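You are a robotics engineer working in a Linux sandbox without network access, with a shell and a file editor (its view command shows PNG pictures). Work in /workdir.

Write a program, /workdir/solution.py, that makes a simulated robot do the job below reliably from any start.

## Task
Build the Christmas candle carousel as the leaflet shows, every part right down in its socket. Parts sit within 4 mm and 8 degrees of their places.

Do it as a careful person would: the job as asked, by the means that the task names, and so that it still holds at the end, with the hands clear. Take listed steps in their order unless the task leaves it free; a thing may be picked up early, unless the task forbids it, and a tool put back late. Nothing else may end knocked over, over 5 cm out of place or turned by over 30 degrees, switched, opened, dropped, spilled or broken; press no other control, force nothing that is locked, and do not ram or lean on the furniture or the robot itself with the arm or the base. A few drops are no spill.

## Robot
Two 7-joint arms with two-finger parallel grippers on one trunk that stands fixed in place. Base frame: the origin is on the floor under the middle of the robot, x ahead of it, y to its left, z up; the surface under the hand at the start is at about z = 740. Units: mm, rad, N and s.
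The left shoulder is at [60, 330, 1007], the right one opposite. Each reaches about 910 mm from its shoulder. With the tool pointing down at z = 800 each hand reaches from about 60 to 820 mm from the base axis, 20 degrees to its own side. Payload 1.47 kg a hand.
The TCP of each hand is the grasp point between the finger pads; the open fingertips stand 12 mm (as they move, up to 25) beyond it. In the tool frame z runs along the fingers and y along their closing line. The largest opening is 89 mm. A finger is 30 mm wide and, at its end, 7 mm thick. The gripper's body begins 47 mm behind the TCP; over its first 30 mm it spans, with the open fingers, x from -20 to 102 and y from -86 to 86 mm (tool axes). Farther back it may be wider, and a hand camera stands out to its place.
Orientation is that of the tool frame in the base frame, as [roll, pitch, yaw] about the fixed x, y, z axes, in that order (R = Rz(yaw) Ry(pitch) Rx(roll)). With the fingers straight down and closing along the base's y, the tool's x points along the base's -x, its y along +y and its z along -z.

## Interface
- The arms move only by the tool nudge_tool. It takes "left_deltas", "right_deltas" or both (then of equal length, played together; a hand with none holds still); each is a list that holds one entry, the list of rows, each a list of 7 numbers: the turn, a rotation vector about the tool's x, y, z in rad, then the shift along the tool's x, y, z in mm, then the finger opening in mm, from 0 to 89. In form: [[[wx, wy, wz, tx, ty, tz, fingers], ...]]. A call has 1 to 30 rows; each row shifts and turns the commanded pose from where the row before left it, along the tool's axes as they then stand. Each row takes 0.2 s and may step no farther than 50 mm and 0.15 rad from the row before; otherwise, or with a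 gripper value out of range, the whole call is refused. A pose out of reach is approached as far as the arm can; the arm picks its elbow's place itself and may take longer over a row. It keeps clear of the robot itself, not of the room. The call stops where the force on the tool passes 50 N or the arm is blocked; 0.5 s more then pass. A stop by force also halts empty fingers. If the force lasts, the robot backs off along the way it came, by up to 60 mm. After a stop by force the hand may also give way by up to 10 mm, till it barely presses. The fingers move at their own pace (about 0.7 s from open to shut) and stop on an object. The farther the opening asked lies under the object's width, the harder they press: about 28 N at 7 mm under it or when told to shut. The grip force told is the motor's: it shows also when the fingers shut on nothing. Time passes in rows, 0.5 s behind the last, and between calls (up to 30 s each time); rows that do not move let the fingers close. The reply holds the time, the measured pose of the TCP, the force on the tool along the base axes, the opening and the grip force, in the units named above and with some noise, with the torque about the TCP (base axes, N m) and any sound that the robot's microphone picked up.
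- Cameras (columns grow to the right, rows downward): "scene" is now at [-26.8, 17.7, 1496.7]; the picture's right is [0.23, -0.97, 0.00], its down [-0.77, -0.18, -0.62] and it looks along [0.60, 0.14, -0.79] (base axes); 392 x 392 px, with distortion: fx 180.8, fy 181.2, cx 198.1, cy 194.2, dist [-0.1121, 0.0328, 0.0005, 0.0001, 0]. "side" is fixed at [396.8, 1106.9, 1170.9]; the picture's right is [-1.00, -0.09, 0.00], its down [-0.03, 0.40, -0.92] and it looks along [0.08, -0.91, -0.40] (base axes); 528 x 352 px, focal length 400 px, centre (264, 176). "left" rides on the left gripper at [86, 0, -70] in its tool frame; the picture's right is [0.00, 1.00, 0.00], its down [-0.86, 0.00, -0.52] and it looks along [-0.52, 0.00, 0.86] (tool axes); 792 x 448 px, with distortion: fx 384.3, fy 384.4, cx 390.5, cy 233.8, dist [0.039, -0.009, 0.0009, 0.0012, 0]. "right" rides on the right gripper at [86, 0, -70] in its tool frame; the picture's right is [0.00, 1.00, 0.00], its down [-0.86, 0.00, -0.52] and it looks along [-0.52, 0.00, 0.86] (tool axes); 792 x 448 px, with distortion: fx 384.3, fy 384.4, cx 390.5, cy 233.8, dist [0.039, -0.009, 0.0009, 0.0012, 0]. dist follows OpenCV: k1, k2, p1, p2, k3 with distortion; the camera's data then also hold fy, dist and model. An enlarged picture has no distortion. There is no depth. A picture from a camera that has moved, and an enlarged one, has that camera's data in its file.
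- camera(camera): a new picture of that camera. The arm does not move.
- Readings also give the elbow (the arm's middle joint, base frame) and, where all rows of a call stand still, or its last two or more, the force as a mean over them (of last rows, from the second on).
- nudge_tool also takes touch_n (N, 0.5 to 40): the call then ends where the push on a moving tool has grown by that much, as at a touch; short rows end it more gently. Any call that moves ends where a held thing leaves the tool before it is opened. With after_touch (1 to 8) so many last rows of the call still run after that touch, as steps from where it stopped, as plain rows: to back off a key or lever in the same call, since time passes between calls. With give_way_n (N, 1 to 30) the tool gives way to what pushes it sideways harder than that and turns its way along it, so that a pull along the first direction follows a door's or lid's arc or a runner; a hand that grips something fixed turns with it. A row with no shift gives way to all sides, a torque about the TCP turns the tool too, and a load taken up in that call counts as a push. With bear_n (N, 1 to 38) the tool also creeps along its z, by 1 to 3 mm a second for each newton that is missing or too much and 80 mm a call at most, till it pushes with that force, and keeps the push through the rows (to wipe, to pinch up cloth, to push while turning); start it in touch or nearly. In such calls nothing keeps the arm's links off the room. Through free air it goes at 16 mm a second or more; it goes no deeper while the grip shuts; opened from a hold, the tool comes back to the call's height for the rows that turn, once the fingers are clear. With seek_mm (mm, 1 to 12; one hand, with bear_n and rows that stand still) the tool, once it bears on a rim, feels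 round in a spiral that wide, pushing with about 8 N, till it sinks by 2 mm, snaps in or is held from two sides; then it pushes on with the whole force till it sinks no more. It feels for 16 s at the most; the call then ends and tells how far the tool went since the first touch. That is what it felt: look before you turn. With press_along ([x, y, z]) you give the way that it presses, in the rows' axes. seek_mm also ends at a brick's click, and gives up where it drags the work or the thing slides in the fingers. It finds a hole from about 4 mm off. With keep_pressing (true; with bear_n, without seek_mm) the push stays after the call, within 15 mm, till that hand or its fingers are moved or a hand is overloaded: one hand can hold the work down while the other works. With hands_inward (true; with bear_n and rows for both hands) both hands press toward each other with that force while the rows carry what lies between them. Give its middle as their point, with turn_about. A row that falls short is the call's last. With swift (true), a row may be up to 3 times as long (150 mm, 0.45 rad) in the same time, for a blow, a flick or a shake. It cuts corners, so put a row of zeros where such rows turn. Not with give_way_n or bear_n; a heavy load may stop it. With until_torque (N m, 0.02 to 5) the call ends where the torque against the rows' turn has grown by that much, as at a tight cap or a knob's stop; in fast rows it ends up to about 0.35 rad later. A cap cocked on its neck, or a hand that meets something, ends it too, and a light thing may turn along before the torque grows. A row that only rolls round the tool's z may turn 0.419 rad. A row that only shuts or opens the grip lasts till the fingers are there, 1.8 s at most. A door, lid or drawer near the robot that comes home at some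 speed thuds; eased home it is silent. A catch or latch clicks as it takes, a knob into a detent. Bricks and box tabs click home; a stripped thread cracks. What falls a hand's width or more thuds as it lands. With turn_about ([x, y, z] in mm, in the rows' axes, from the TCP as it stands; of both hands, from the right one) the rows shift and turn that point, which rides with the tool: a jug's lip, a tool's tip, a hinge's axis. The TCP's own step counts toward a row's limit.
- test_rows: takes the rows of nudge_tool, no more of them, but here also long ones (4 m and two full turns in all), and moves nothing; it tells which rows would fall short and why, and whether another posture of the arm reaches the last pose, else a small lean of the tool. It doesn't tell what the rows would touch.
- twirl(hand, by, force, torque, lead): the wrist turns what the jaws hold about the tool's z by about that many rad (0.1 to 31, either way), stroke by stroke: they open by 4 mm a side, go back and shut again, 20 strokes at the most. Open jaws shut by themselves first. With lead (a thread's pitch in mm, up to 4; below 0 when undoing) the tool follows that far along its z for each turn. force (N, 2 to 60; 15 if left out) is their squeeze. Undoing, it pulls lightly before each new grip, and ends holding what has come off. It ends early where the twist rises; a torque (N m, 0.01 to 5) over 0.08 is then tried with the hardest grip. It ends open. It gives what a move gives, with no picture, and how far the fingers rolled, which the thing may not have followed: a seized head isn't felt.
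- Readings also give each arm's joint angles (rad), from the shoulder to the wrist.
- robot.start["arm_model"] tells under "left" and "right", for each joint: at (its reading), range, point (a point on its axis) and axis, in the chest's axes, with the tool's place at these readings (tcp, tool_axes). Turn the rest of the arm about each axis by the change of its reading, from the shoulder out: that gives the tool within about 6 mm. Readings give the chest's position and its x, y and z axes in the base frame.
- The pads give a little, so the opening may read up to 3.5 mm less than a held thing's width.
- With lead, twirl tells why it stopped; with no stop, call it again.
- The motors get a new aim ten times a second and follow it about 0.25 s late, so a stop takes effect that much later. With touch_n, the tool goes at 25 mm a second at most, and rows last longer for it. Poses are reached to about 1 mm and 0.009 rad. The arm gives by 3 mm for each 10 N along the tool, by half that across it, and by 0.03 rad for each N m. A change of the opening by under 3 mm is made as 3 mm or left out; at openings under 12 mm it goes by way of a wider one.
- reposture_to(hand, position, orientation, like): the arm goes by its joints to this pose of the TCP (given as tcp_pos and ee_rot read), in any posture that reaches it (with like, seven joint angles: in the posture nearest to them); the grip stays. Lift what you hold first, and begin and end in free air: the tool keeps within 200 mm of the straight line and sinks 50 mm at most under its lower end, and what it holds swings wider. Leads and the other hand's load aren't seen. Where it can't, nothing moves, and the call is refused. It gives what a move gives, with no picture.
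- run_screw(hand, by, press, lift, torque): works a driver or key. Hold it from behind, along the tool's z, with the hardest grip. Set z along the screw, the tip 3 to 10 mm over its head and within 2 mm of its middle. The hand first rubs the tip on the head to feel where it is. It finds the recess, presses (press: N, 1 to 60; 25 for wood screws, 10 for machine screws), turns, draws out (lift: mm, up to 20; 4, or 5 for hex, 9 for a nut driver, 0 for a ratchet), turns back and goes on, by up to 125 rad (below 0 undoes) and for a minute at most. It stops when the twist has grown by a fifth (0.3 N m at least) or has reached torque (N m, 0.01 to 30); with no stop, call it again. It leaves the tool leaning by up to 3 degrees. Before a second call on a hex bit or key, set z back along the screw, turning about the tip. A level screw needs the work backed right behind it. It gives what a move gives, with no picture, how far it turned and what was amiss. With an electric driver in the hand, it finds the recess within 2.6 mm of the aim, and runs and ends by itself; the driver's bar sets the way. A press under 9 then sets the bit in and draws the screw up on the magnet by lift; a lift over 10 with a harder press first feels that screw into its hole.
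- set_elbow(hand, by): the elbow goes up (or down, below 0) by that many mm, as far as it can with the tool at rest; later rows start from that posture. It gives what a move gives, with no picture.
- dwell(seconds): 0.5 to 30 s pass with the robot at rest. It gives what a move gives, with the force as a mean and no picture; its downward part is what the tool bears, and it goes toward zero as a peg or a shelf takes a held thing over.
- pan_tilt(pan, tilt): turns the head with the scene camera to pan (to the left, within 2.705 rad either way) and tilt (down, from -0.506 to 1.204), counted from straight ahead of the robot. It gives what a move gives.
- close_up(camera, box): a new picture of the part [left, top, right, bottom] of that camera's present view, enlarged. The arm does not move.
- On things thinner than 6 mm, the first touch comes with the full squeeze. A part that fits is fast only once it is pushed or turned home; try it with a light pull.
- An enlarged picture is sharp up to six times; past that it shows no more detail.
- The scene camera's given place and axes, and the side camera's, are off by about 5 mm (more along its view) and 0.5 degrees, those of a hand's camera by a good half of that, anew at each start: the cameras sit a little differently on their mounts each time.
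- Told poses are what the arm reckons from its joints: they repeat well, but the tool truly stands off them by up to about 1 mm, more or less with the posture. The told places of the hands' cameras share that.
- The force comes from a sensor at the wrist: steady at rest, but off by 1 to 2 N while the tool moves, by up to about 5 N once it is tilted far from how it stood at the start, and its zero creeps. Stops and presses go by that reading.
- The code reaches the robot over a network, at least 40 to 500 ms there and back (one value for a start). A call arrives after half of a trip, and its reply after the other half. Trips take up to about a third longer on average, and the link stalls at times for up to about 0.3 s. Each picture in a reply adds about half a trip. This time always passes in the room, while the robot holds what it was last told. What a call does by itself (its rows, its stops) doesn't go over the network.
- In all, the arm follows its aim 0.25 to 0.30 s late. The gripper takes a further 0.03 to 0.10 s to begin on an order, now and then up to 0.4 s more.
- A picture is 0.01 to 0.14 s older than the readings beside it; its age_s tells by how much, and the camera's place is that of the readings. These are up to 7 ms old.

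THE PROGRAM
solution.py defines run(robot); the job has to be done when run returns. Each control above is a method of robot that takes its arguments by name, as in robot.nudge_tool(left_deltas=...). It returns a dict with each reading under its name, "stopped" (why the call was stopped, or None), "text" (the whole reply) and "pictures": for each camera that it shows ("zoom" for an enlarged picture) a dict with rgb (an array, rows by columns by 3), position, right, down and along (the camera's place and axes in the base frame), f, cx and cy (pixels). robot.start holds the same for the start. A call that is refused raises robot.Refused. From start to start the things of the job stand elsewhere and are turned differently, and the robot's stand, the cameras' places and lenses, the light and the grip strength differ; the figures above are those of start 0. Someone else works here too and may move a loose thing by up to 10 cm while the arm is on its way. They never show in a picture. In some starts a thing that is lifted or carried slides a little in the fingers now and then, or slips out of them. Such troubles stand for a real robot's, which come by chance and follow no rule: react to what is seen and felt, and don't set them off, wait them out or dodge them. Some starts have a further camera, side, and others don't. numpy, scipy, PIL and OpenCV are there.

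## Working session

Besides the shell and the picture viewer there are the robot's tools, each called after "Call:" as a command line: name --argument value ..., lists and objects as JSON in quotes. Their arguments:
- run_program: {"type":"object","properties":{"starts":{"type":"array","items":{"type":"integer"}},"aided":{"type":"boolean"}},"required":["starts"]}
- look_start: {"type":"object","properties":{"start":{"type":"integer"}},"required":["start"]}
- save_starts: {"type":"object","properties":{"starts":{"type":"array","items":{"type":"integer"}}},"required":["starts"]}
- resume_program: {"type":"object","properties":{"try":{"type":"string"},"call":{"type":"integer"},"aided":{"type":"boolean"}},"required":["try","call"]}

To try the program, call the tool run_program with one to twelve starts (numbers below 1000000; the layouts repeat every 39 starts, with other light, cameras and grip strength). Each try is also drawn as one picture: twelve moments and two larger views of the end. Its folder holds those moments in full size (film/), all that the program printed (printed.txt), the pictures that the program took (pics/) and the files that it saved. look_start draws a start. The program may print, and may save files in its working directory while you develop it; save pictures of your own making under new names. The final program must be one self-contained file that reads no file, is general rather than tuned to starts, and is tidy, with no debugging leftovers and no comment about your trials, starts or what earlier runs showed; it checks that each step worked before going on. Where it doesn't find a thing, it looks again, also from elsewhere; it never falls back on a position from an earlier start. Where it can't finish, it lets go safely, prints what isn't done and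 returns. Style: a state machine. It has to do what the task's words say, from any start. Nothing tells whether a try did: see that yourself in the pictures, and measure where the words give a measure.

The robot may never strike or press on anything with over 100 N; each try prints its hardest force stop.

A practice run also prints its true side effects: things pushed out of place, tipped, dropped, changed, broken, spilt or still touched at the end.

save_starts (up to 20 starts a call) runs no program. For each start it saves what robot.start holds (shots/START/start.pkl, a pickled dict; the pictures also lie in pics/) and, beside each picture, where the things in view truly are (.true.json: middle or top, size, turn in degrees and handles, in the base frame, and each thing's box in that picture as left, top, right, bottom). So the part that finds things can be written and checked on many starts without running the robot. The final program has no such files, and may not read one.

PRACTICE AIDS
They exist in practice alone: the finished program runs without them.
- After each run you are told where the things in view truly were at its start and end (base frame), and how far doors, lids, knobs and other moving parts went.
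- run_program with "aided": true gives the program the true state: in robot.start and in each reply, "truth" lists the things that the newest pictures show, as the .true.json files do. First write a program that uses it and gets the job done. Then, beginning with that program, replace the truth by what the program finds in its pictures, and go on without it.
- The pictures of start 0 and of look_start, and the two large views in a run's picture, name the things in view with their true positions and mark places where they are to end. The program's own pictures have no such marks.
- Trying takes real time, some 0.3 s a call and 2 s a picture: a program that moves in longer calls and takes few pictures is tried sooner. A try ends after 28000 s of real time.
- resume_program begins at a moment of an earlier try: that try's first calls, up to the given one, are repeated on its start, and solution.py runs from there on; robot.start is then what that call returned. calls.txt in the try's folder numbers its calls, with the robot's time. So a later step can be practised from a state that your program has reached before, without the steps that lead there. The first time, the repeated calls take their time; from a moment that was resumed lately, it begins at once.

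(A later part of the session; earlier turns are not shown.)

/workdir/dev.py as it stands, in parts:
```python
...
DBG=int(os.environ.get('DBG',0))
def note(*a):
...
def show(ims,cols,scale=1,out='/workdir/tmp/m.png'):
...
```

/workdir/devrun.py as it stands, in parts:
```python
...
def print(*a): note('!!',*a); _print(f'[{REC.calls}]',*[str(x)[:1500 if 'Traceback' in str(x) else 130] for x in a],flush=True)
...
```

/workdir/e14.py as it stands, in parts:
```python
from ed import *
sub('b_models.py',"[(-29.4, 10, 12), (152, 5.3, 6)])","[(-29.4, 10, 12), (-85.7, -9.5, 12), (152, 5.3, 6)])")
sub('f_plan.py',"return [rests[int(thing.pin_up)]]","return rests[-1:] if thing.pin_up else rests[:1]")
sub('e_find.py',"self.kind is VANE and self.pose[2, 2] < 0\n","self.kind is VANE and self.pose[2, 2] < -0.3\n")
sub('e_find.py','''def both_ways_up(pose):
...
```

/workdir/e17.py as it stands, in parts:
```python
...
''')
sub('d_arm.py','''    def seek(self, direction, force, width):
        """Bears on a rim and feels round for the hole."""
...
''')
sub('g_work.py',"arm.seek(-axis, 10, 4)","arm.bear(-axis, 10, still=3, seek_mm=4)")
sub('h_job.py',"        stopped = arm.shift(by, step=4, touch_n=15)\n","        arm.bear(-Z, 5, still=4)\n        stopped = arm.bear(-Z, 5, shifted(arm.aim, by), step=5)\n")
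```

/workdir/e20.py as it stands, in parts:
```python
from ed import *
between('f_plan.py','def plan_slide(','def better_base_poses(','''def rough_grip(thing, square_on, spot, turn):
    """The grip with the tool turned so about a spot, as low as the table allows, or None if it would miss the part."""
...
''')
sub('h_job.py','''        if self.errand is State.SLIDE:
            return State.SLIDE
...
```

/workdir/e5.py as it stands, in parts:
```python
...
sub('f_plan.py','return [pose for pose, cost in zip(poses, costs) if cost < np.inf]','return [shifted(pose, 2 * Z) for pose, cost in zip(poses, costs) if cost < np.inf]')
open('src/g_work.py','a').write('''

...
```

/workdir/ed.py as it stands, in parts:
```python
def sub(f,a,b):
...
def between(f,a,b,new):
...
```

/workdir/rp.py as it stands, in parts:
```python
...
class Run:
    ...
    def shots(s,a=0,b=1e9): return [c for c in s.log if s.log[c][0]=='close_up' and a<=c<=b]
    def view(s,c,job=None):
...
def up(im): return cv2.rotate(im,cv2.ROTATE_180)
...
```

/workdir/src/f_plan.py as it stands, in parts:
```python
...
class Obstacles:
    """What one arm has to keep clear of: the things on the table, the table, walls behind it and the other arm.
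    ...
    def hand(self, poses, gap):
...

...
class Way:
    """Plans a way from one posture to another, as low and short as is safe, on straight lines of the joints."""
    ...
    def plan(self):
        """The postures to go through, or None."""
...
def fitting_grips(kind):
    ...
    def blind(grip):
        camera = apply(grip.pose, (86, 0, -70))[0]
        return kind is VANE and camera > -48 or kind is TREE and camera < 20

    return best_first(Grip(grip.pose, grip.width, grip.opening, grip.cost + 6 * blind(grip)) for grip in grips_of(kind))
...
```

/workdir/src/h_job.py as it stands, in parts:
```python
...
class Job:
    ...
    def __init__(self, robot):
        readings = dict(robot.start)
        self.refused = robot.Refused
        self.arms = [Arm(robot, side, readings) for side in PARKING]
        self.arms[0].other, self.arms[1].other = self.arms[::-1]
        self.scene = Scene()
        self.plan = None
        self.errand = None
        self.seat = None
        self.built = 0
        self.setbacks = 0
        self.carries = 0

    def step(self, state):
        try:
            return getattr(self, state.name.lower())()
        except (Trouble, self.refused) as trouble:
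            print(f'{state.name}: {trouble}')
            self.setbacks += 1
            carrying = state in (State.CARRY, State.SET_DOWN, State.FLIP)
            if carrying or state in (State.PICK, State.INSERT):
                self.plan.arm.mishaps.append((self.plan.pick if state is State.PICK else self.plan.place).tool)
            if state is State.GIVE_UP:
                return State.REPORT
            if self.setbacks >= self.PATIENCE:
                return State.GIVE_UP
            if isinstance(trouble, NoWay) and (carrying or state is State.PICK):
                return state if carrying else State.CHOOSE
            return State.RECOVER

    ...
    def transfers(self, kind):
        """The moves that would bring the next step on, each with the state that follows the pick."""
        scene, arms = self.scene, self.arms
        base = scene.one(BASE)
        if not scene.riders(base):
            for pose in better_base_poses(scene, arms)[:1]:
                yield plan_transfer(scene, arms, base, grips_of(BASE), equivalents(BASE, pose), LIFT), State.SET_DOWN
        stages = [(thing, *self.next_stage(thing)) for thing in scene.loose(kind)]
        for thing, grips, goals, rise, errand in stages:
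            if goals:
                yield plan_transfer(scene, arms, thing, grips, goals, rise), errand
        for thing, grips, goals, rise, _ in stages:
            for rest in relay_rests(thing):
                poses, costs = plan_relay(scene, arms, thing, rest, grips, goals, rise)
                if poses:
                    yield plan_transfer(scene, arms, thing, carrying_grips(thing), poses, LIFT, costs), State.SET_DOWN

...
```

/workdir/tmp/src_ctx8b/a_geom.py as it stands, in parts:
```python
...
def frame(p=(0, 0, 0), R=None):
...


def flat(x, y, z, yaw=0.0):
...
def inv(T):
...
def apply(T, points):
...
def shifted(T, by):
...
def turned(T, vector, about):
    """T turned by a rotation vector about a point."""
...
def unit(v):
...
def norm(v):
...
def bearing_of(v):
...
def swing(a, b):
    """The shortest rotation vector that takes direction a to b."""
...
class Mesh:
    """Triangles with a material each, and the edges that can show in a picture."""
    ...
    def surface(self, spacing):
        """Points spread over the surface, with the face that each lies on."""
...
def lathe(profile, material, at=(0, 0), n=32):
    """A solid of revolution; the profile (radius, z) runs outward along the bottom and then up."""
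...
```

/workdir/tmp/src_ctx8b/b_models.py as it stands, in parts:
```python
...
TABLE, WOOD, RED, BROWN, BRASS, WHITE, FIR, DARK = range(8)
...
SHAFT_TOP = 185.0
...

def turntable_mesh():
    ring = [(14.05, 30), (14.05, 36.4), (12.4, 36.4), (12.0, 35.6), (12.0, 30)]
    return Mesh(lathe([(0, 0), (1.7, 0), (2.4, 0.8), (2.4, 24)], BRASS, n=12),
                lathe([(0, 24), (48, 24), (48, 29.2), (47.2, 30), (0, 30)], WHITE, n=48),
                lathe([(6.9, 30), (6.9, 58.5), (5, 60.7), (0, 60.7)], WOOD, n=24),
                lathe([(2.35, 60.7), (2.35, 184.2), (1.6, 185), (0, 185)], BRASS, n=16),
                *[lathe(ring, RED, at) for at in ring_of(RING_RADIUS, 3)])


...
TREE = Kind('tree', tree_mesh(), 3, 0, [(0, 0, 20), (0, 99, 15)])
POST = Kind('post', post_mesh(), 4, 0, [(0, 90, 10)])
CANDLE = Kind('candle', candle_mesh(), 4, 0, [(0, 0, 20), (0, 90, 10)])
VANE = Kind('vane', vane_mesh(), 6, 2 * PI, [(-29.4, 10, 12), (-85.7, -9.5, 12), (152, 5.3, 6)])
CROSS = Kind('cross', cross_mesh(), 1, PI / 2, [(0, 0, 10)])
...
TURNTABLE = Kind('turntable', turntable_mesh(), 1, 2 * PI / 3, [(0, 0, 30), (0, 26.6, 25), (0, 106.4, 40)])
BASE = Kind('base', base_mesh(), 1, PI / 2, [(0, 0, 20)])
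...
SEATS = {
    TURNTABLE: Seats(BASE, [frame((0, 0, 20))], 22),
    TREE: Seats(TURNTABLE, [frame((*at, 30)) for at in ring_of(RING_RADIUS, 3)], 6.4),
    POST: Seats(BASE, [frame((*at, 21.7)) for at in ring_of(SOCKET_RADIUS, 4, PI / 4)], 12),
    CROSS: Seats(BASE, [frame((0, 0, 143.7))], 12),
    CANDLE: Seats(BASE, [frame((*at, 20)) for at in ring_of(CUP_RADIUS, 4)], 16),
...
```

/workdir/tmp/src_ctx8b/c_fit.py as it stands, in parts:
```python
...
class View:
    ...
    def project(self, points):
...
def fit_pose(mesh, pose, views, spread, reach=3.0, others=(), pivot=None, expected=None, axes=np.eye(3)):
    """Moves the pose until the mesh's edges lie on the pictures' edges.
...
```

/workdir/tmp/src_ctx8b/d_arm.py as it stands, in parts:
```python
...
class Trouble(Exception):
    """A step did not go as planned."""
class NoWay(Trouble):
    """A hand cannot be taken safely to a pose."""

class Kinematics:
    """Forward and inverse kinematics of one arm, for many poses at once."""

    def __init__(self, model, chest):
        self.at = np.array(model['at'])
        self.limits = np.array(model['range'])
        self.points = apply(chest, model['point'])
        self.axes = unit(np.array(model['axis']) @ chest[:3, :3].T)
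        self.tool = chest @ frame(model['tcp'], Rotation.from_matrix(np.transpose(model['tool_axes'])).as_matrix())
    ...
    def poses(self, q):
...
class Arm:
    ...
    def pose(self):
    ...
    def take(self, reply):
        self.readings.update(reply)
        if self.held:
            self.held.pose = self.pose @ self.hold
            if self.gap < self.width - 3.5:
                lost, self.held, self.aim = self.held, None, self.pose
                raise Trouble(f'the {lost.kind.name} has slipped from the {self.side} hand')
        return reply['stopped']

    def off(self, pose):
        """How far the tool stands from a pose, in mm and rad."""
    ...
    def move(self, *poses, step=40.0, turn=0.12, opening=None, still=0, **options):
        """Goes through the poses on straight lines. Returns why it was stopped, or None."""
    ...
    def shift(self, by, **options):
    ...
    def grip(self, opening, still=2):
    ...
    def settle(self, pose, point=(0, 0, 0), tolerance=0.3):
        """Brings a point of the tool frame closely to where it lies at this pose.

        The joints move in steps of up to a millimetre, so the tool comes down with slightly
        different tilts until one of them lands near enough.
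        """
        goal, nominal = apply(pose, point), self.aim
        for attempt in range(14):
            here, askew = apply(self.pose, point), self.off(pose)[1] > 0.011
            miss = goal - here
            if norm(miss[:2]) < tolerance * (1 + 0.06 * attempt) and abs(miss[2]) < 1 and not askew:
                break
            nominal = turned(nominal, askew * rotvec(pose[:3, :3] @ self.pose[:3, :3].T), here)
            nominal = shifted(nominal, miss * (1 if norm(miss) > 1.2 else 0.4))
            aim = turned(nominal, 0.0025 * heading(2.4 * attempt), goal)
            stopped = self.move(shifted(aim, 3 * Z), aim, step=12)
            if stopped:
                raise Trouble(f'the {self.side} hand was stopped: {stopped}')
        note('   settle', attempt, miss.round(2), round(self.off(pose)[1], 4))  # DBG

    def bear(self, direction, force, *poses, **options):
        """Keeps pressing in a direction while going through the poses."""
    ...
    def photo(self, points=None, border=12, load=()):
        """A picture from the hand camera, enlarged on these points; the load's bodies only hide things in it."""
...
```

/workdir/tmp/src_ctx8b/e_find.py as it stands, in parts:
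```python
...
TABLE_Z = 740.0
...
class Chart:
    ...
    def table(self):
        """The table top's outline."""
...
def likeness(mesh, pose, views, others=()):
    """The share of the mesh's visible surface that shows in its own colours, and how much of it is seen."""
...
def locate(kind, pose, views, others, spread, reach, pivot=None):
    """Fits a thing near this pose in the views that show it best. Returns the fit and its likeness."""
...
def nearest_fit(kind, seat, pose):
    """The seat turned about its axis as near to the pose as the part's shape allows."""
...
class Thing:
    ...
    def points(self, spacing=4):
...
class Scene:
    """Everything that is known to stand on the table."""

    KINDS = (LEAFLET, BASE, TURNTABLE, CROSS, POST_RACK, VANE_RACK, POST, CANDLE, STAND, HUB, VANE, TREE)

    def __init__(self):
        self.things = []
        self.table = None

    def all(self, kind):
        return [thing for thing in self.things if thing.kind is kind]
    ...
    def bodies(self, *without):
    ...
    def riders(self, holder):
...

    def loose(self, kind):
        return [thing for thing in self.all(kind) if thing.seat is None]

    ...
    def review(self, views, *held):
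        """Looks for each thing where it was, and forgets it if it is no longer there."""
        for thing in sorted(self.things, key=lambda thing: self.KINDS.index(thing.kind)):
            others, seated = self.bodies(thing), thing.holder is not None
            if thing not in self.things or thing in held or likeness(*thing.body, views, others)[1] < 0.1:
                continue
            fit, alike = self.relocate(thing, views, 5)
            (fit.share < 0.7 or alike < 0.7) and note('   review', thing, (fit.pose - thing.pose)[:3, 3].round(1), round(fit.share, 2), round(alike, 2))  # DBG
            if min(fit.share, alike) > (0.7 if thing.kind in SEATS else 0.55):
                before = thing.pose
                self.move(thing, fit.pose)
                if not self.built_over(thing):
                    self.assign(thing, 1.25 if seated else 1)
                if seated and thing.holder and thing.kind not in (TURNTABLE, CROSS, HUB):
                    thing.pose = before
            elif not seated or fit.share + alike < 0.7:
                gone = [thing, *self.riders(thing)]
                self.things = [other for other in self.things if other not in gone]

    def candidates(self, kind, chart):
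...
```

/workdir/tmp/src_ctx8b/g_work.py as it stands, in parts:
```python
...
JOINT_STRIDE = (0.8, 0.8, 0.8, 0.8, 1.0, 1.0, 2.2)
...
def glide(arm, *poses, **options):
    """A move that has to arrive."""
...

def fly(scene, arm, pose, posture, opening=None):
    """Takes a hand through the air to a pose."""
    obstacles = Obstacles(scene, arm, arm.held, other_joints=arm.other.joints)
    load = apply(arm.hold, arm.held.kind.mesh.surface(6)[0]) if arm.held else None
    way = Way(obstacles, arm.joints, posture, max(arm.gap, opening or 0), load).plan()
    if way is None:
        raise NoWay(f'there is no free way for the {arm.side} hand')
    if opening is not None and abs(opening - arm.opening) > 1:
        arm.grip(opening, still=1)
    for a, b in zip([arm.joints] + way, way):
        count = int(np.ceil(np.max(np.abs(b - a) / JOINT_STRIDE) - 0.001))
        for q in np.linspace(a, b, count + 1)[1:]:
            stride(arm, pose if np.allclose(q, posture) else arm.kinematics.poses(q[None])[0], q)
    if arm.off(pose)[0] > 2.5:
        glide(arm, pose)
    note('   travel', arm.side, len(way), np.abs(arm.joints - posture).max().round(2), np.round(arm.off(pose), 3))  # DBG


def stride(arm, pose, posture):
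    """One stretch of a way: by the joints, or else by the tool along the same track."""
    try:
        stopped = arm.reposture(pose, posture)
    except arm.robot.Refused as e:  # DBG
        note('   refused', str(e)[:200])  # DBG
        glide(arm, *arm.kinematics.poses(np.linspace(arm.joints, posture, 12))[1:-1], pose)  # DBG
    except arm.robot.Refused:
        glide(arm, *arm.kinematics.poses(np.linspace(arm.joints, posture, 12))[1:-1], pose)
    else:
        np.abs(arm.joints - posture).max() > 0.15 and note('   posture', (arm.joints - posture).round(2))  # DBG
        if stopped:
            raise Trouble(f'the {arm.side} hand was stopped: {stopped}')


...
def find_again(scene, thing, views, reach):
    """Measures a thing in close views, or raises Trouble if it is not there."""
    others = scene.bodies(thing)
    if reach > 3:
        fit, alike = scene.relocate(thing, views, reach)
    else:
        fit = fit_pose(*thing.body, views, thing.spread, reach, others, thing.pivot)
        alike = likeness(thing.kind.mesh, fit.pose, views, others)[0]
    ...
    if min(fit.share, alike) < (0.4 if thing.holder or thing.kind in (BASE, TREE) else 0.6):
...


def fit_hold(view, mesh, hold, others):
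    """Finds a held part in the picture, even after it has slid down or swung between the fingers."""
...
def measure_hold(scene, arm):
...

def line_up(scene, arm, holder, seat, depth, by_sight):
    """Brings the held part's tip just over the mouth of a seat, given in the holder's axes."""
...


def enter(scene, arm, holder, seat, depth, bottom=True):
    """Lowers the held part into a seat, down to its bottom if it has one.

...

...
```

View /workdir/tmp/m.png

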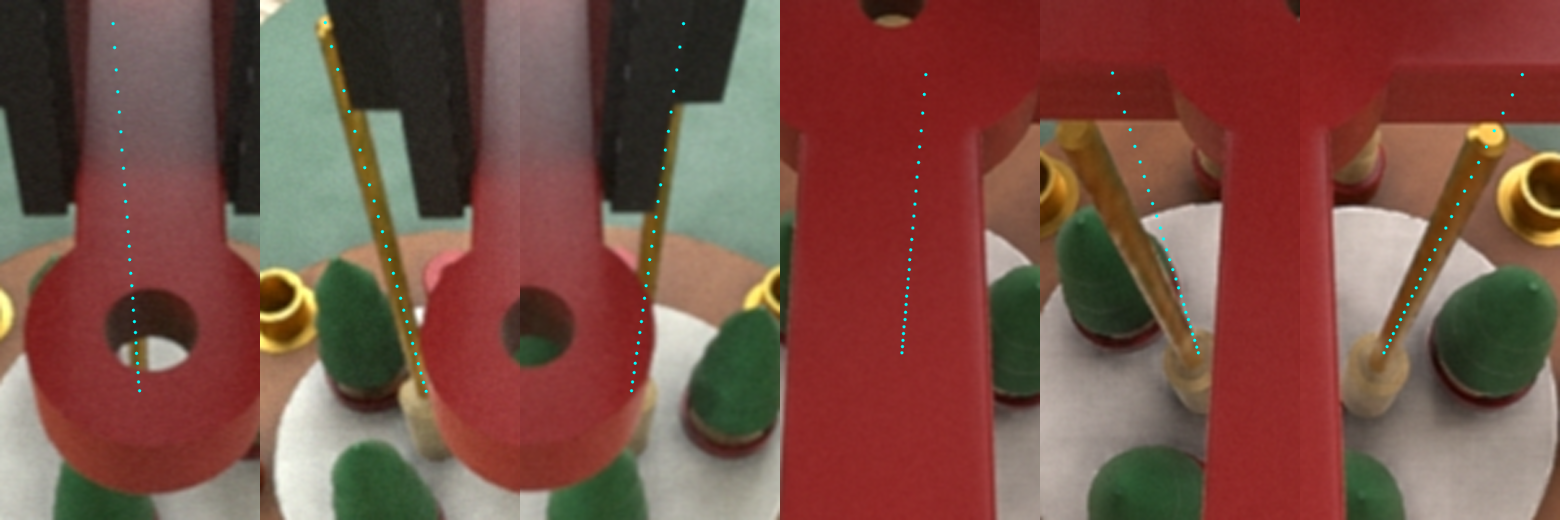

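```bash
cd /workdir && cat > e21.py <<'E'
from ed import *
sub('b_models.py','''def turntable_mesh():
''','''def shaft():
    return lathe([(2.35, 60.7), (2.35, SHAFT_TOP - 0.8), (1.6, SHAFT_TOP), (0, SHAFT_TOP)], BRASS, n=16)


def turntable_mesh():
''')
sub('b_models.py','''                lathe([(2.35, 60.7), (2.35, 184.2), (1.6, 185), (0, 185)], BRASS, n=16),
                *[lathe(ring''','''                shaft(), *[lathe(ring''')
between('g_work.py','def line_up(','XXXXXXXX' if 0 else 'def enter(','''def line_up(arm, holder, seat, depth):
    """Brings the held part's tip just over the mouth of a seat, given in the holder's axes.

    Returns the tip in the part's axes and by how much it may miss.
    """
    thing = arm.held
    tip, tolerance = (-depth * Z, 0.3) if thing.kind is VANE else (0 * Z, 0.4)
    goal = nearest_fit(thing.kind, holder.pose @ seat @ frame((depth + 3) * Z), thing.pose)
    arm.settle(goal @ inv(arm.hold), apply(arm.hold, tip), tolerance)
    return tip, 1.5 * tolerance


def line_up_by_sight(scene, arm, holder, seat, depth):
    for _ in range(3):
        tip, tolerance = line_up(arm, holder, seat, depth)
        find_again(scene, holder, [arm.photo(holder.points())], 1.5)
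        miss = apply(inv(holder.pose @ seat) @ arm.held.pose, tip) - tip
        note('   miss', miss.round(2))  # DBG
        if norm(miss[:2]) < tolerance:
            return


''')
s=open('src/g_work.py').read()
s=s[:s.index('def enter(')]+'''def enter(scene, arm, holder, seat, depth):
    """Lowers the held part into a seat, down to its bottom.

    After landing on the rim it tries again a little nearer to the camera and farther from it, as that is
    the way in which the camera errs. In the base, which stands firm, it first feels for the hole.
    """
    thing = arm.held

    def height():
        return (inv(holder.pose @ seat) @ thing.pose)[2, 3]

    for aside in (0, -1.5, 1.5):
        sight = unit(arm.pose[:3, 0] @ holder.pose[:3, :3] * [1, 1, 0])
        line_up_by_sight(scene, arm, holder, shifted(seat, aside * sight), depth)
        axis = (holder.pose @ seat)[:3, 2]
        free = arm.force
        stopped = arm.shift(-axis * (height() + 8), step=1.5, touch_n=4)
        note('   in', aside, (inv(holder.pose @ seat) @ thing.pose)[:3, 3].round(2), arm.force, stopped)  # DBG
        if height() > 1.5:
            stopped = arm.shift(-axis * (height() + 8), step=1.2, touch_n=9)
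            note('   press', (inv(holder.pose @ seat) @ thing.pose)[:3, 3].round(2), arm.force, stopped)  # DBG
        if height() > 3 and thing.kind in (TURNTABLE, POST, CANDLE):
            arm.photo()  # DBG
            arm.bear(-axis, 10, still=3, seek_mm=4)
            note('   seek', (inv(holder.pose @ seat) @ thing.pose)[:3, 3].round(2), arm.force, stopped)  # DBG
        if height() < 3 and (stopped or (arm.force - free) @ axis > 2.5):
            return
        arm.photo()  # DBG
        arm.shift(axis * (depth + 20 - height()), step=5)
        measure_hold(scene, arm)
        find_again(scene, holder, [arm.photo()], 8)
    raise Trouble(f'the {thing.kind.name} does not find its seat')


def find_shaft(scene, views, *without):
    """Measures how the turntable leans in its bearing, by the shaft alone."""
    turntable, mesh, pivot = scene.one(TURNTABLE), Mesh(shaft()), 12 * Z
    upright = nearest_fit(TURNTABLE, turntable.holder.pose @ SEATS[TURNTABLE].poses[0], turntable.pose)
    others, tilts = scene.bodies(turntable, *without), np.arange(-2, 3) * 0.025
    starts = [turned(upright, np.array([a, b, 0]), apply(upright, pivot)) for a in tilts for b in tilts]
    fits = [fit_pose(mesh, start, views, (0.05, 0.05, 0.01, 0.4, 0.4, 1), 3, others, pivot) for start in starts]
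    fit = max(fits, key=lambda fit: fit.share ** 2 * fit.points * likeness(mesh, fit.pose, views, others)[0])
    note('   shaft', apply(fit.pose, SHAFT_TOP * Z).round(2), round(fit.share, 2), fit.points, [len(m[1]) for m in fit.matches])  # DBG
    if fit.share < 0.5:
        raise Trouble('the shaft is not to be seen')
    scene.move(turntable, fit.pose)


def thread_cross(scene, arm):
    """Threads the cross on the shaft, which leans in its bearing, and brings it over the posts."""
    base, turntable, seats = scene.one(BASE), scene.one(TURNTABLE), SEATS[CROSS]
    hover = arm.aim
    for aside in (0, -1.2, 1.2):
        views = []
        for side in (-36, 36):
            glide(arm, hover @ frame(side * Y))
            views.append(arm.photo(apply(turntable.pose, np.outer((50, 200), Z)), 30, [arm.held.body]))
        find_shaft(scene, views, arm.held)
        sight = unit(arm.pose[:3, 0] @ turntable.pose[:3, :3] * [1, 1, 0])
        square_with_base = bearing_of((inv(turntable.pose) @ base.pose)[:3, 0])
        line_up(arm, turntable, flat(*aside * sight[:2], SHAFT_TOP - 15, square_with_base), 15)
        over = nearest_fit(CROSS, base.pose @ seats.poses[0] @ frame((seats.depth + 8) * Z), arm.held.pose)
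        free, above = arm.force, arm.aim
        stopped = arm.shift(-18 * turntable.pose[:3, 2], step=1.5, touch_n=3.5)
        note('   thread', aside, arm.force - free, stopped)  # DBG
        if not stopped and (arm.force - free)[2] < 2.5 and not arm.move(over @ inv(arm.hold), step=4, touch_n=6):
            scene.move(turntable, turned(turntable.pose, swing(turntable.pose[:3, 2], Z), turntable.pose[:3, 3]))
            return
        arm.photo()  # DBG
        glide(arm, above, hover, step=8)
        measure_hold(scene, arm)
    raise Trouble('the cross does not find the shaft')
'''
open('src/g_work.py','w').write(s)
E
python e21.py && cat > t52.py <<'E'
from rp import *
import glob,time
from multiprocessing import Pool
import dev
def one(run):
    try:
        R=Run(run)
        c=[p[0] for p in R.points if p[1]=='INSERT' and R.job(p[0],'INSERT').plan.thing.kind is CROSS][0]
    except Exception as e: return run,None
    job=R.job(c,'INSERT'); sc=job.scene; arm=job.plan.arm; tt=sc.one(TURNTABLE); sh=R.shots(c,c+7)
    v0=R.view(sh[0],job); th=arm.held
    fit=fit_hold(v0,th.kind.mesh,arm.hold,sc.bodies(th)); hold=inv(v0.tool)@fit.pose
    find_again(sc,sc.one(BASE),[R.view(sh[1],job)],8)
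    vs=[R.view(k,job) for k in sh[2:4]]; th.pose=vs[1].tool@hold
    find_again(sc,tt,vs,8); old=apply(tt.pose,SHAFT_TOP*Z)
    for v in vs: v.screens.append((CROSS.mesh,v.tool@hold))
    t=time.time(); find_shaft(sc,vs,th); t=time.time()-t; new=apply(tt.pose,SHAFT_TOP*Z)
    f=fit_pose(Mesh(shaft()),tt.pose,vs,(.01,.01,.01,.1,.1,.1),1,sc.bodies(tt,th))
    return run,((new-old)@vs[0].tool[:3,:3]).round(1),round(f.share,2),[len(m[1]) for m in f.matches],round(np.degrees(np.arccos(tt.pose[2,2])),1),round(t,1)
with Pool(2) as p:
    for r in p.imap(one,[r[5:] for r in sorted(glob.glob('runs/028*')+glob.glob('runs/033*'))]): print(*r)
E
python t52.py 2>&1 | tail -26
```

```text
028_start57 [-0.  -0.1  1.2] 0.97 [33, 85] 0.2 2.8
028_start60 [-0.  -0.   1.2] 0.85 [87, 84] 0.1 2.6
028_start61 [0.2 0.  1.3] 1.0 [32, 80] 0.4 3.0
028_start62 [ 0.1 -0.   1.4] 0.97 [66, 36] 2.1 3.0
028_start64 [ 0.1 -0.3  1.3] 0.97 [34, 73] 2.1 2.8
028_start65 [-2.2 -2.   1. ] 0.78 [82, 94] 2.9 2.6
028_start66 [ 0.2 -0.1  0.5] 0.98 [33, 77] 0.3 2.9
028_start67 [-0.4  0.1  0.2] 0.95 [45, 63] 2.9 2.8
028_start68 [-0.2  0.2 -0.1] 0.99 [81, 32] 2.2 2.7
028_start69 [6.7 4.1 2.8] 0.8 [90, 87] 0.1 2.6
028_start71 [-1.3 -0.5  1.6] 0.85 [85, 52] 0.3 2.8
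028_start72 [-1.2 -0.2 -0.3] 0.96 [51, 55] 3.1 2.8
033_start112 [ 1.1 -0.5  3.4] 0.97 [79, 38] 2.3 2.9
033_start113 [ 1.1 -0.5  1.7] 0.94 [33, 69] 1.9 2.9
033_start115 [-2.   0.3  2.8] 0.88 [68, 17] 1.9 2.8
033_start75 [ 0.2 -0.   1. ] 1.0 [32, 82] 2.1 2.9
033_start77 [-0.1 -0.1  0.7] 0.82 [81, 79] 0.3 2.6
033_start78 [ 0.1 -0.   2. ] 0.95 [84, 82] 0.3 2.7
033_start86 None
033_start87 [0.4 0.  1.4] 0.99 [36, 66] 2.2 2.8
033_start92 [-0.6  0.1  0.7] 0.94 [85, 39] 2.3 2.9
033_start95 [-1.5 -0.4  2.6] 0.68 [79, 79] 0.1 2.7
033_start97 None
033_start98 [-0.1 -0.1  1.1] 0.97 [31, 70] 2.7 2.8
```

```bash
cd /workdir && cat > t53.py <<'E'
from rp import *
ims=[]
for run in sys.argv[1:]:
    R=Run(run)
    c=[p[0] for p in R.points if p[1]=='INSERT' and R.job(p[0],'INSERT').plan.thing.kind is CROSS][0]
    job=R.job(c,'INSERT'); sc=job.scene; arm=job.plan.arm; tt=sc.one(TURNTABLE); sh=R.shots(c,c+7)
    v0=R.view(sh[0],job); th=arm.held
    fit=fit_hold(v0,th.kind.mesh,arm.hold,sc.bodies(th)); hold=inv(v0.tool)@fit.pose
    find_again(sc,sc.one(BASE),[R.view(sh[1],job)],8)
    vs=[R.view(k,job) for k in sh[2:4]]; th.pose=vs[1].tool@hold
    find_again(sc,tt,vs,8); old=tt.pose
    for v in vs: v.screens.append((CROSS.mesh,v.tool@hold))
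    find_shaft(sc,vs,th)
    for v in vs:
        im=v.rgb[...,::-1].copy(); p=apply(tt.pose,140*Z); u=v.project(p); h=80; s=5
        im=cv2.resize(cv2.getRectSubPix(im,(h,2*h),tuple(map(float,u))),None,fx=s,fy=s,interpolation=cv2.INTER_CUBIC)
        for T,col in ((old,(255,0,255)),(tt.pose,(255,255,0))):
          for z in range(65,186,10):
            w=(v.project(apply(T,z*Z))-u+[h/2,h])*s; cv2.circle(im,tuple(map(int,w)),4,col,-1)
        ims.append(up(im))
show(ims,8,0.48)
E
python t53.py 028_start65 033_start95 028_start71 033_start112 033_start115 028_start69 033_start113 028_start72
```

```text
(no output)
```

View /workdir/tmp/m.png

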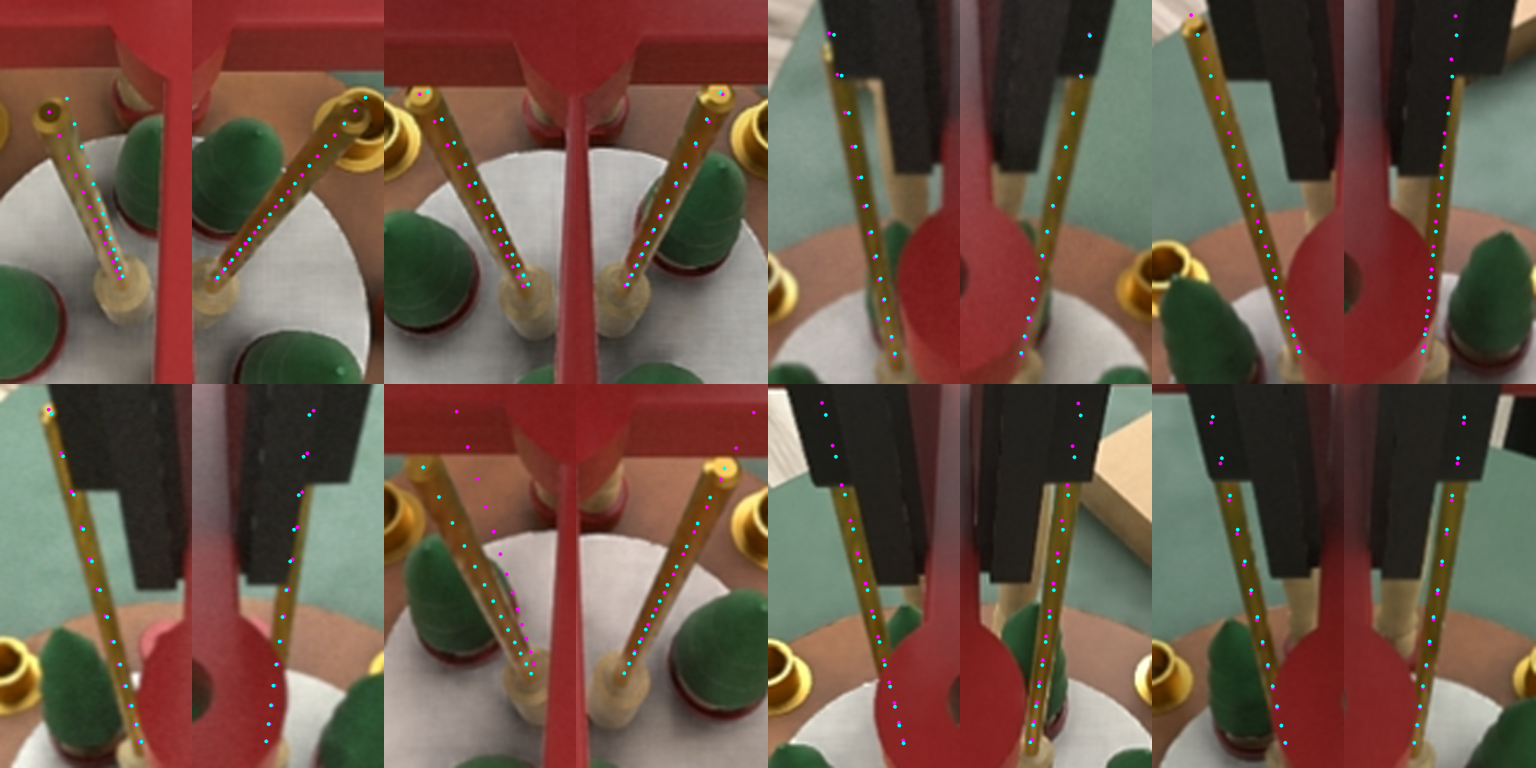

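```bash
cd /workdir && sed -n 1,59p src/c_fit.py && cat > e22.py <<'E'
from ed import *
between('g_work.py','def find_shaft(','def thread_cross(','''def find_shaft(scene, views, *without):
    """Measures the turntable by its disc, and then how it leans in its bearing by the shaft alone."""
    turntable, mesh, pivot = scene.one(TURNTABLE), Mesh(shaft()), 30 * Z
    others, tilts = scene.bodies(turntable, *without), np.arange(-3, 4) * 0.018
    disc = locate(TURNTABLE, turntable.pose, views, others, turntable.spread, 8, turntable.pivot)[0].pose
    upright = turned(disc, swing(disc[:3, 2], Z), apply(disc, pivot))
    starts = [turned(upright, np.array([a, b, 0]), apply(disc, pivot)) for a in tilts for b in tilts]
    fits = [fit_pose(mesh, start, views, (0.03, 0.03, 0.01, 0.6, 0.6, 1), 2, others, pivot) for start in starts]
    fit = max(fits, key=lambda fit: fit.share ** 2 * fit.points * likeness(mesh, fit.pose, views, others)[0])
    DBG > 1 and [print(apply(f.pose, SHAFT_TOP * Z).round(1), round(f.share, 2), f.points, round(likeness(mesh, f.pose, views, others)[0], 2)) for f in sorted(fits, key=lambda f: -f.share ** 2 * f.points)[:12]]  # DBG
    note('   shaft', apply(fit.pose, SHAFT_TOP * Z).round(2), round(fit.share, 2), fit.points, [len(m[1]) for m in fit.matches])  # DBG
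    if fit.share < 0.5:
        raise Trouble('the shaft is not to be seen')
    scene.move(turntable, fit.pose)


''')
E
python e22.py; python t53.py 028_start65 033_start95 028_start71 033_start112 033_start115 028_start69 033_start113 028_start72
```

```text
# ---------------------------------------------------------------- pictures and edge fitting

# Colours against the table's green: the logarithms of red / green, blue / green and brightness.
SWATCHES = np.array([
    (TABLE, 0, 0, 0), (TABLE, 0, 0, 0.3), (TABLE, -0.02, -0.03, -0.5), (TABLE, 0, -0.05, -1),
    (WOOD, 0.35, -0.11, 0.5), (WOOD, 0.4, -0.2, 0.1), (WOOD, 0.38, -0.24, -0.4),
    (RED, 0.8, 0.16, 0), (RED, 1.2, 0.15, -0.6), (RED, 0.6, 0.15, 0.2), (RED, 0.9, 0.1, -1),
    (BROWN, 0.62, -0.22, -0.15), (BROWN, 0.55, -0.1, 0.05), (BROWN, 0.68, -0.25, -0.8),
    (BRASS, 0.42, -0.9, 0), (BRASS, 0.38, -0.6, 0.3), (BRASS, 0.4, -0.7, -0.7),
    (WHITE, 0.24, 0.13, 0.6), (WHITE, 0.24, 0.13, 0.1),
    (FIR, -0.42, -0.37, -0.45), (FIR, -0.3, -0.3, -0.9),
    (DARK, 0.22, 0.14, -1.2), (DARK, 0.22, 0.14, -0.6)])


class Camera:
    """What has been learnt about a hand camera: how it sits on its mount and how it sees the table."""

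    def __init__(self, mount):
        self.mount, self.correction = mount, np.eye(4)
        self.greens = []

    def note_green(self, rgb):
        red, green, blue = np.log(rgb[::8, ::8].reshape(-1, 3) + 4.0).T
        table = (green - (red + blue) / 2 > 0.1) & (green > max(np.median(green) - 0.5, 3.5)) & (green > red - 0.02)
        if table.mean() > 0.15:
            self.greens.append([np.median(c[table]) for c in (red, green, blue)])

    def materials(self, rgb):
        """The likeliest material at each pixel."""
        level = np.log(cv2.GaussianBlur(rgb.astype(np.float32), (0, 0), 0.8) + 4) - np.median(self.greens, 0)
        colour = level @ np.array([[1, 0, 0], [-1, -1, 0.3], [0, 1, 0]])
        swatches = SWATCHES[:, 1:] * [1, 1, 0.3]
        return SWATCHES[np.argmax(colour @ swatches.T - 0.5 * np.sum(swatches ** 2, 1), -1), 0].astype(np.uint8)


class View:
    """An undistorted picture from a hand camera, with the poses of the camera and the fingers."""

    def __init__(self, picture, camera, tool, gap, load=()):
        self.rgb = np.ascontiguousarray(picture['rgb'])
        self.f = picture['f']
        self.centre = np.array([picture['cx'], picture['cy']]) - 0.5
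        self.size = np.array(self.rgb.shape[1::-1])
        self.told, self.camera, self.tool, self.gap = tool @ camera.mount, camera, tool, gap
        self.screens = [(finger_mesh(gap, 1.2), tool), *load]
        self.blurs = {}

    @property
    def T(self):
        return self.told @ self.camera.correction

    def materials(self):
        return self.camera.materials(self.rgb)

    def cover(self, bodies):
        """For each material, the pixels in which it shows on these bodies."""
```

View /workdir/tmp/m.png

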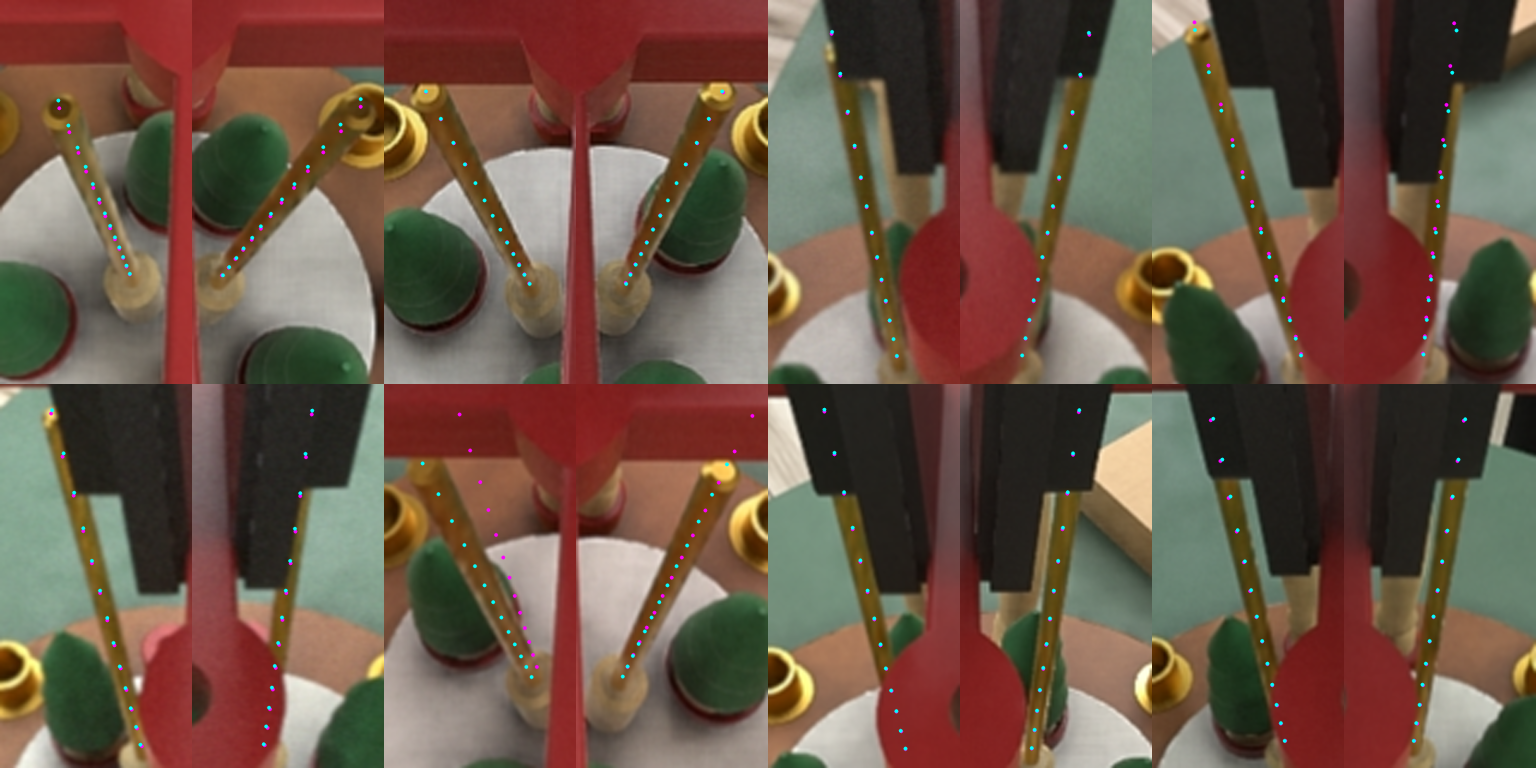

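```bash
cd /workdir && cat > e23.py <<'E'
from ed import *
sub('g_work.py','''        for side in (-36, 36):
            glide(arm, hover @ frame(side * Y))
            views.append(arm.photo(apply(turntable.pose, np.outer((50, 200), Z)), 30, [arm.held.body]))
''','''        for side in (-45, 45):
            arm.move(hover @ frame(side * Y))
            views.append(arm.photo(turntable.points(), load=[arm.held.body]))
''')
# guarded descent
between('g_work.py','def fly(','def stride(','''def fly(scene, arm, pose, posture, opening=None):
    """Takes a hand through the air to a pose. Where things may lie unseen, it feels its way down."""
    obstacles = Obstacles(scene, arm, arm.held, other_joints=arm.other.joints)
    load = apply(arm.hold, arm.held.kind.mesh.surface(6)[0]) if arm.held else None
    way = Way(obstacles, arm.joints, posture, max(arm.gap, opening or 0), load).plan()
    if way is None:
        raise NoWay(f'there is no free way for the {arm.side} hand')
    if opening is not None and abs(opening - arm.opening) > 1:
        arm.grip(opening, still=1)
    way = [arm.joints] + way
    last = np.linspace(way[-2], posture, 20)
    track = arm.kinematics.poses(last)
    low = (track[:, 2, 3] < TABLE_Z + 240) & (np.linalg.norm((track - pose)[:, :3, 3], axis=1) < 200)
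    slow = np.argmax(low) if scene.upset and low[-1] else len(last) - 1
    for a, b in zip(way, way[1:-1] + [last[slow]]):
        count = int(np.ceil(np.max(np.abs(b - a) / JOINT_STRIDE) - 0.001))
        for q in np.linspace(a, b, count + 1)[1:]:
            stride(arm, pose if np.allclose(q, posture) else arm.kinematics.poses(q[None])[0], q)
    if slow < len(last) - 1:
        stopped = arm.move(*track[slow + 1:-1], pose, touch_n=10)
        note('   felt', len(last) - slow, np.abs(arm.joints - posture).max().round(2), np.round(arm.off(pose), 3))  # DBG
        if stopped:
            raise Trouble(f'the {arm.side} hand met something on its way: {stopped}')
        if np.abs(arm.joints - posture).max() > 0.1:
            stride(arm, pose, posture)
    if arm.off(pose)[0] > 2.5:
        glide(arm, pose)
    note('   travel', arm.side, len(way), np.abs(arm.joints - posture).max().round(2), np.round(arm.off(pose), 3))  # DBG


''')
sub('e_find.py','''        self.things = []
        self.table = None
''','''        self.things = []
        self.table = None
        self.upset = False
''')
sub('e_find.py','''    """Everything that is known to stand on the table."""''','''    """Everything that is known to stand on the table. It is upset once a step has gone wrong."""''')
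sub('e_find.py','''                gone = [thing, *self.riders(thing)]
                self.things = [other for other in self.things if other not in gone]
''','''                self.forget(thing)
''')
sub('e_find.py','''    def loose(self, kind):''','''    def forget(self, thing):
        gone = [thing, *self.riders(thing)]
        self.things = [other for other in self.things if other not in gone]

    def loose(self, kind):''')
# settle stops on force; slips
sub('d_arm.py','''        goal, nominal = apply(pose, point), self.aim
''','''        goal, nominal, free = apply(pose, point), self.aim, self.force
''')
sub('d_arm.py','''            if stopped:
                raise Trouble(f'the {self.side} hand was stopped: {stopped}')
        note('   settle\'''','''            if stopped or norm(self.force - free) > 7:
                raise Trouble(f'the {self.side} hand has met something')
        note('   settle\'''')
sub('d_arm.py','''class Kinematics:''','''class Slip(Trouble):
    """A part has dropped out of a hand."""

    def __init__(self, thing, side):
        super().__init__(f'the {thing.kind.name} has slipped from the {side} hand')
        self.thing = thing


class Kinematics:''')
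sub('d_arm.py','''                raise Trouble(f'the {lost.kind.name} has slipped from the {self.side} hand')''','''                raise Slip(lost, self.side)''')
sub('h_job.py','''            self.setbacks += 1
            carrying =''','''            self.setbacks += 1
            self.scene.upset = True
            if isinstance(trouble, Slip):
                self.scene.forget(trouble.thing)
            carrying =''')
# blind grips
sub('f_plan.py','''        return kind is VANE and camera > -48 or kind is TREE and camera < 20
''','''        looks_level = (grip.pose[:3, :3] @ (-0.52, 0, 0.86))[2] > -0.6
        return {VANE: camera > -48, TREE: camera < 20 or looks_level}.get(kind, looks_level)
''')
sub('g_work.py','''    others = scene.bodies(thing)
    if reach > 3:
''','''    others = scene.bodies(thing)
    if thing.kind is BASE and likeness(*thing.body, views, others)[1] < 0.02:
        return
    if reach > 3:
''')
sub('g_work.py','''    """Measures a thing in close views, or raises Trouble if it is not there."""''','''    """Measures a thing in close views, or raises Trouble if it is not there. Out of sight, the base is trusted."""''')
# base moves only first
sub('h_job.py','''        if not scene.riders(base):
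''','''        if not self.begun:
''')
sub('h_job.py','''        self.built = 0
''','''        self.begun = False
        self.built = 0
''')
sub('h_job.py','''        self.carries = 0
        return self.errand
''','''        self.begun, self.carries = True, 0
        return self.errand
''')
E
python e23.py; grep -n "setdefault" devrun.py rp.py | cut -c1-220; cat devrun.py; H=130 python zv.py 4 2 033_start97:187-214:740,360,770 033_start95:555-585:620,90,880 033_start78:493-520:552,-103,760 033_start95:433-460:660,247,780
```

```text
devrun.py:43:            [a.__dict__.setdefault('parking',frame(PARKING[a.side],tool_axes(0))) for a in job.arms]
rp.py:18:        j=U(io.BytesIO(zlib.decompress(p[2]))).load(); j.at=p[:2]; [(a.__dict__.setdefault('mishaps',[]),a.__dict__.setdefault('parking',frame(PARKING[a.side],tool_axes(0)))) for a in j.arms]; return j
import pickle,io,base64,zlib,time,traceback
DBG=1
np.set_printoptions(precision=2,suppress=True,linewidth=200)
NOTES=open('notes.txt','w'); _print=print
def note(*a): _print(*[x[:17] if isinstance(x,str) and x.startswith('stopped in') and 'as much as' in x else x for x in a],flush=True,file=NOTES)
def print(*a): note('!!',*a); _print(f'[{REC.calls}]',*[str(x)[:1500 if 'Traceback' in str(x) else 130] for x in a],flush=True)
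KINDS_BY_NAME={k.name:k for k in Scene.KINDS}
class Recorder:
    def __init__(s,robot,calls=0): s.robot=robot; s.start=robot.start; s.Refused=robot.Refused; s.log=[]; s.calls=calls; s.points=[]; s.t0=time.time()
    def __getattr__(s,name):
        def call(**kw):
            try: r=getattr(s.robot,name)(**kw)
            except s.Refused as e: s.calls+=1; s.log.append((name,kw,str(e))); raise
            s.calls+=1; k=dict(r); k['pictures']={c:{**p,'rgb':cv2.imencode('.png',p['rgb'])[1]} for c,p in r.get('pictures',{}).items()}
            s.log.append((name,kw,k)); return r
        return call
def freeze(job):
    class P(pickle.Pickler):
        def persistent_id(s,o):
            if isinstance(o,Kind): return ('kind',o.name)
            if o is REC: return ('robot',)
            if isinstance(o,State): return ('state',o.name)
            if isinstance(o,type) and globals().get(o.__name__) is o and o.__name__!='Rotation' and o.__name__!='cKDTree': return ('class',o.__name__)
            if isinstance(o,np.ndarray) and o.ndim==3 and o.dtype==np.uint8: return ('blank',o.shape)
    b=io.BytesIO(); P(b,2).dump(job); return zlib.compress(b.getvalue())
def thaw(data):
    class U(pickle.Unpickler):
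        def persistent_load(s,p):
            return {'kind':lambda:KINDS_BY_NAME[p[1]],'robot':lambda:REC,'state':lambda:State[p[1]],'class':lambda:globals()[p[1]],'blank':lambda:np.zeros(p[1],np.uint8)}[p[0]]()
    return U(io.BytesIO(zlib.decompress(data))).load()
def checkpoint(job,state):
    note(f'[{REC.calls}] {state.name} t={job.arms[0].readings["time_s"]:.0f} real={time.time()-REC.t0:.0f}')
    REC.points.append((REC.calls,state.name,freeze(job)))
    if STOP and STOP(job,state): raise SystemExit
RESUMES={}; STOP=None; _run=run
def run(robot):
    global REC
    RESUME=RESUMES[min(RESUMES,key=lambda t:abs(t-robot.start['time_s']))] if RESUMES else None
    REC=Recorder(robot,RESUME[0] if RESUME else 0); first=REC.calls
    try:
        if RESUME:
            job,state=thaw(base64.b64decode(RESUME[2])),State[RESUME[1]]
            [a.__dict__.setdefault('parking',frame(PARKING[a.side],tool_axes(0))) for a in job.arms]
            assert all(norm(np.array(robot.start[a.side+'_tcp_pos'])-a.pose[:3,3])<2 for a in job.arms),'wrong checkpoint'
            while state is not State.DONE: checkpoint(job,state); state=job.step(state)
        else: _run(REC)
    except SystemExit: pass
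    except Exception: print(traceback.format_exc())
    finally: pickle.dump((first,REC.log,REC.points,dict(robot.start)),open('log.pkl','wb'))
```

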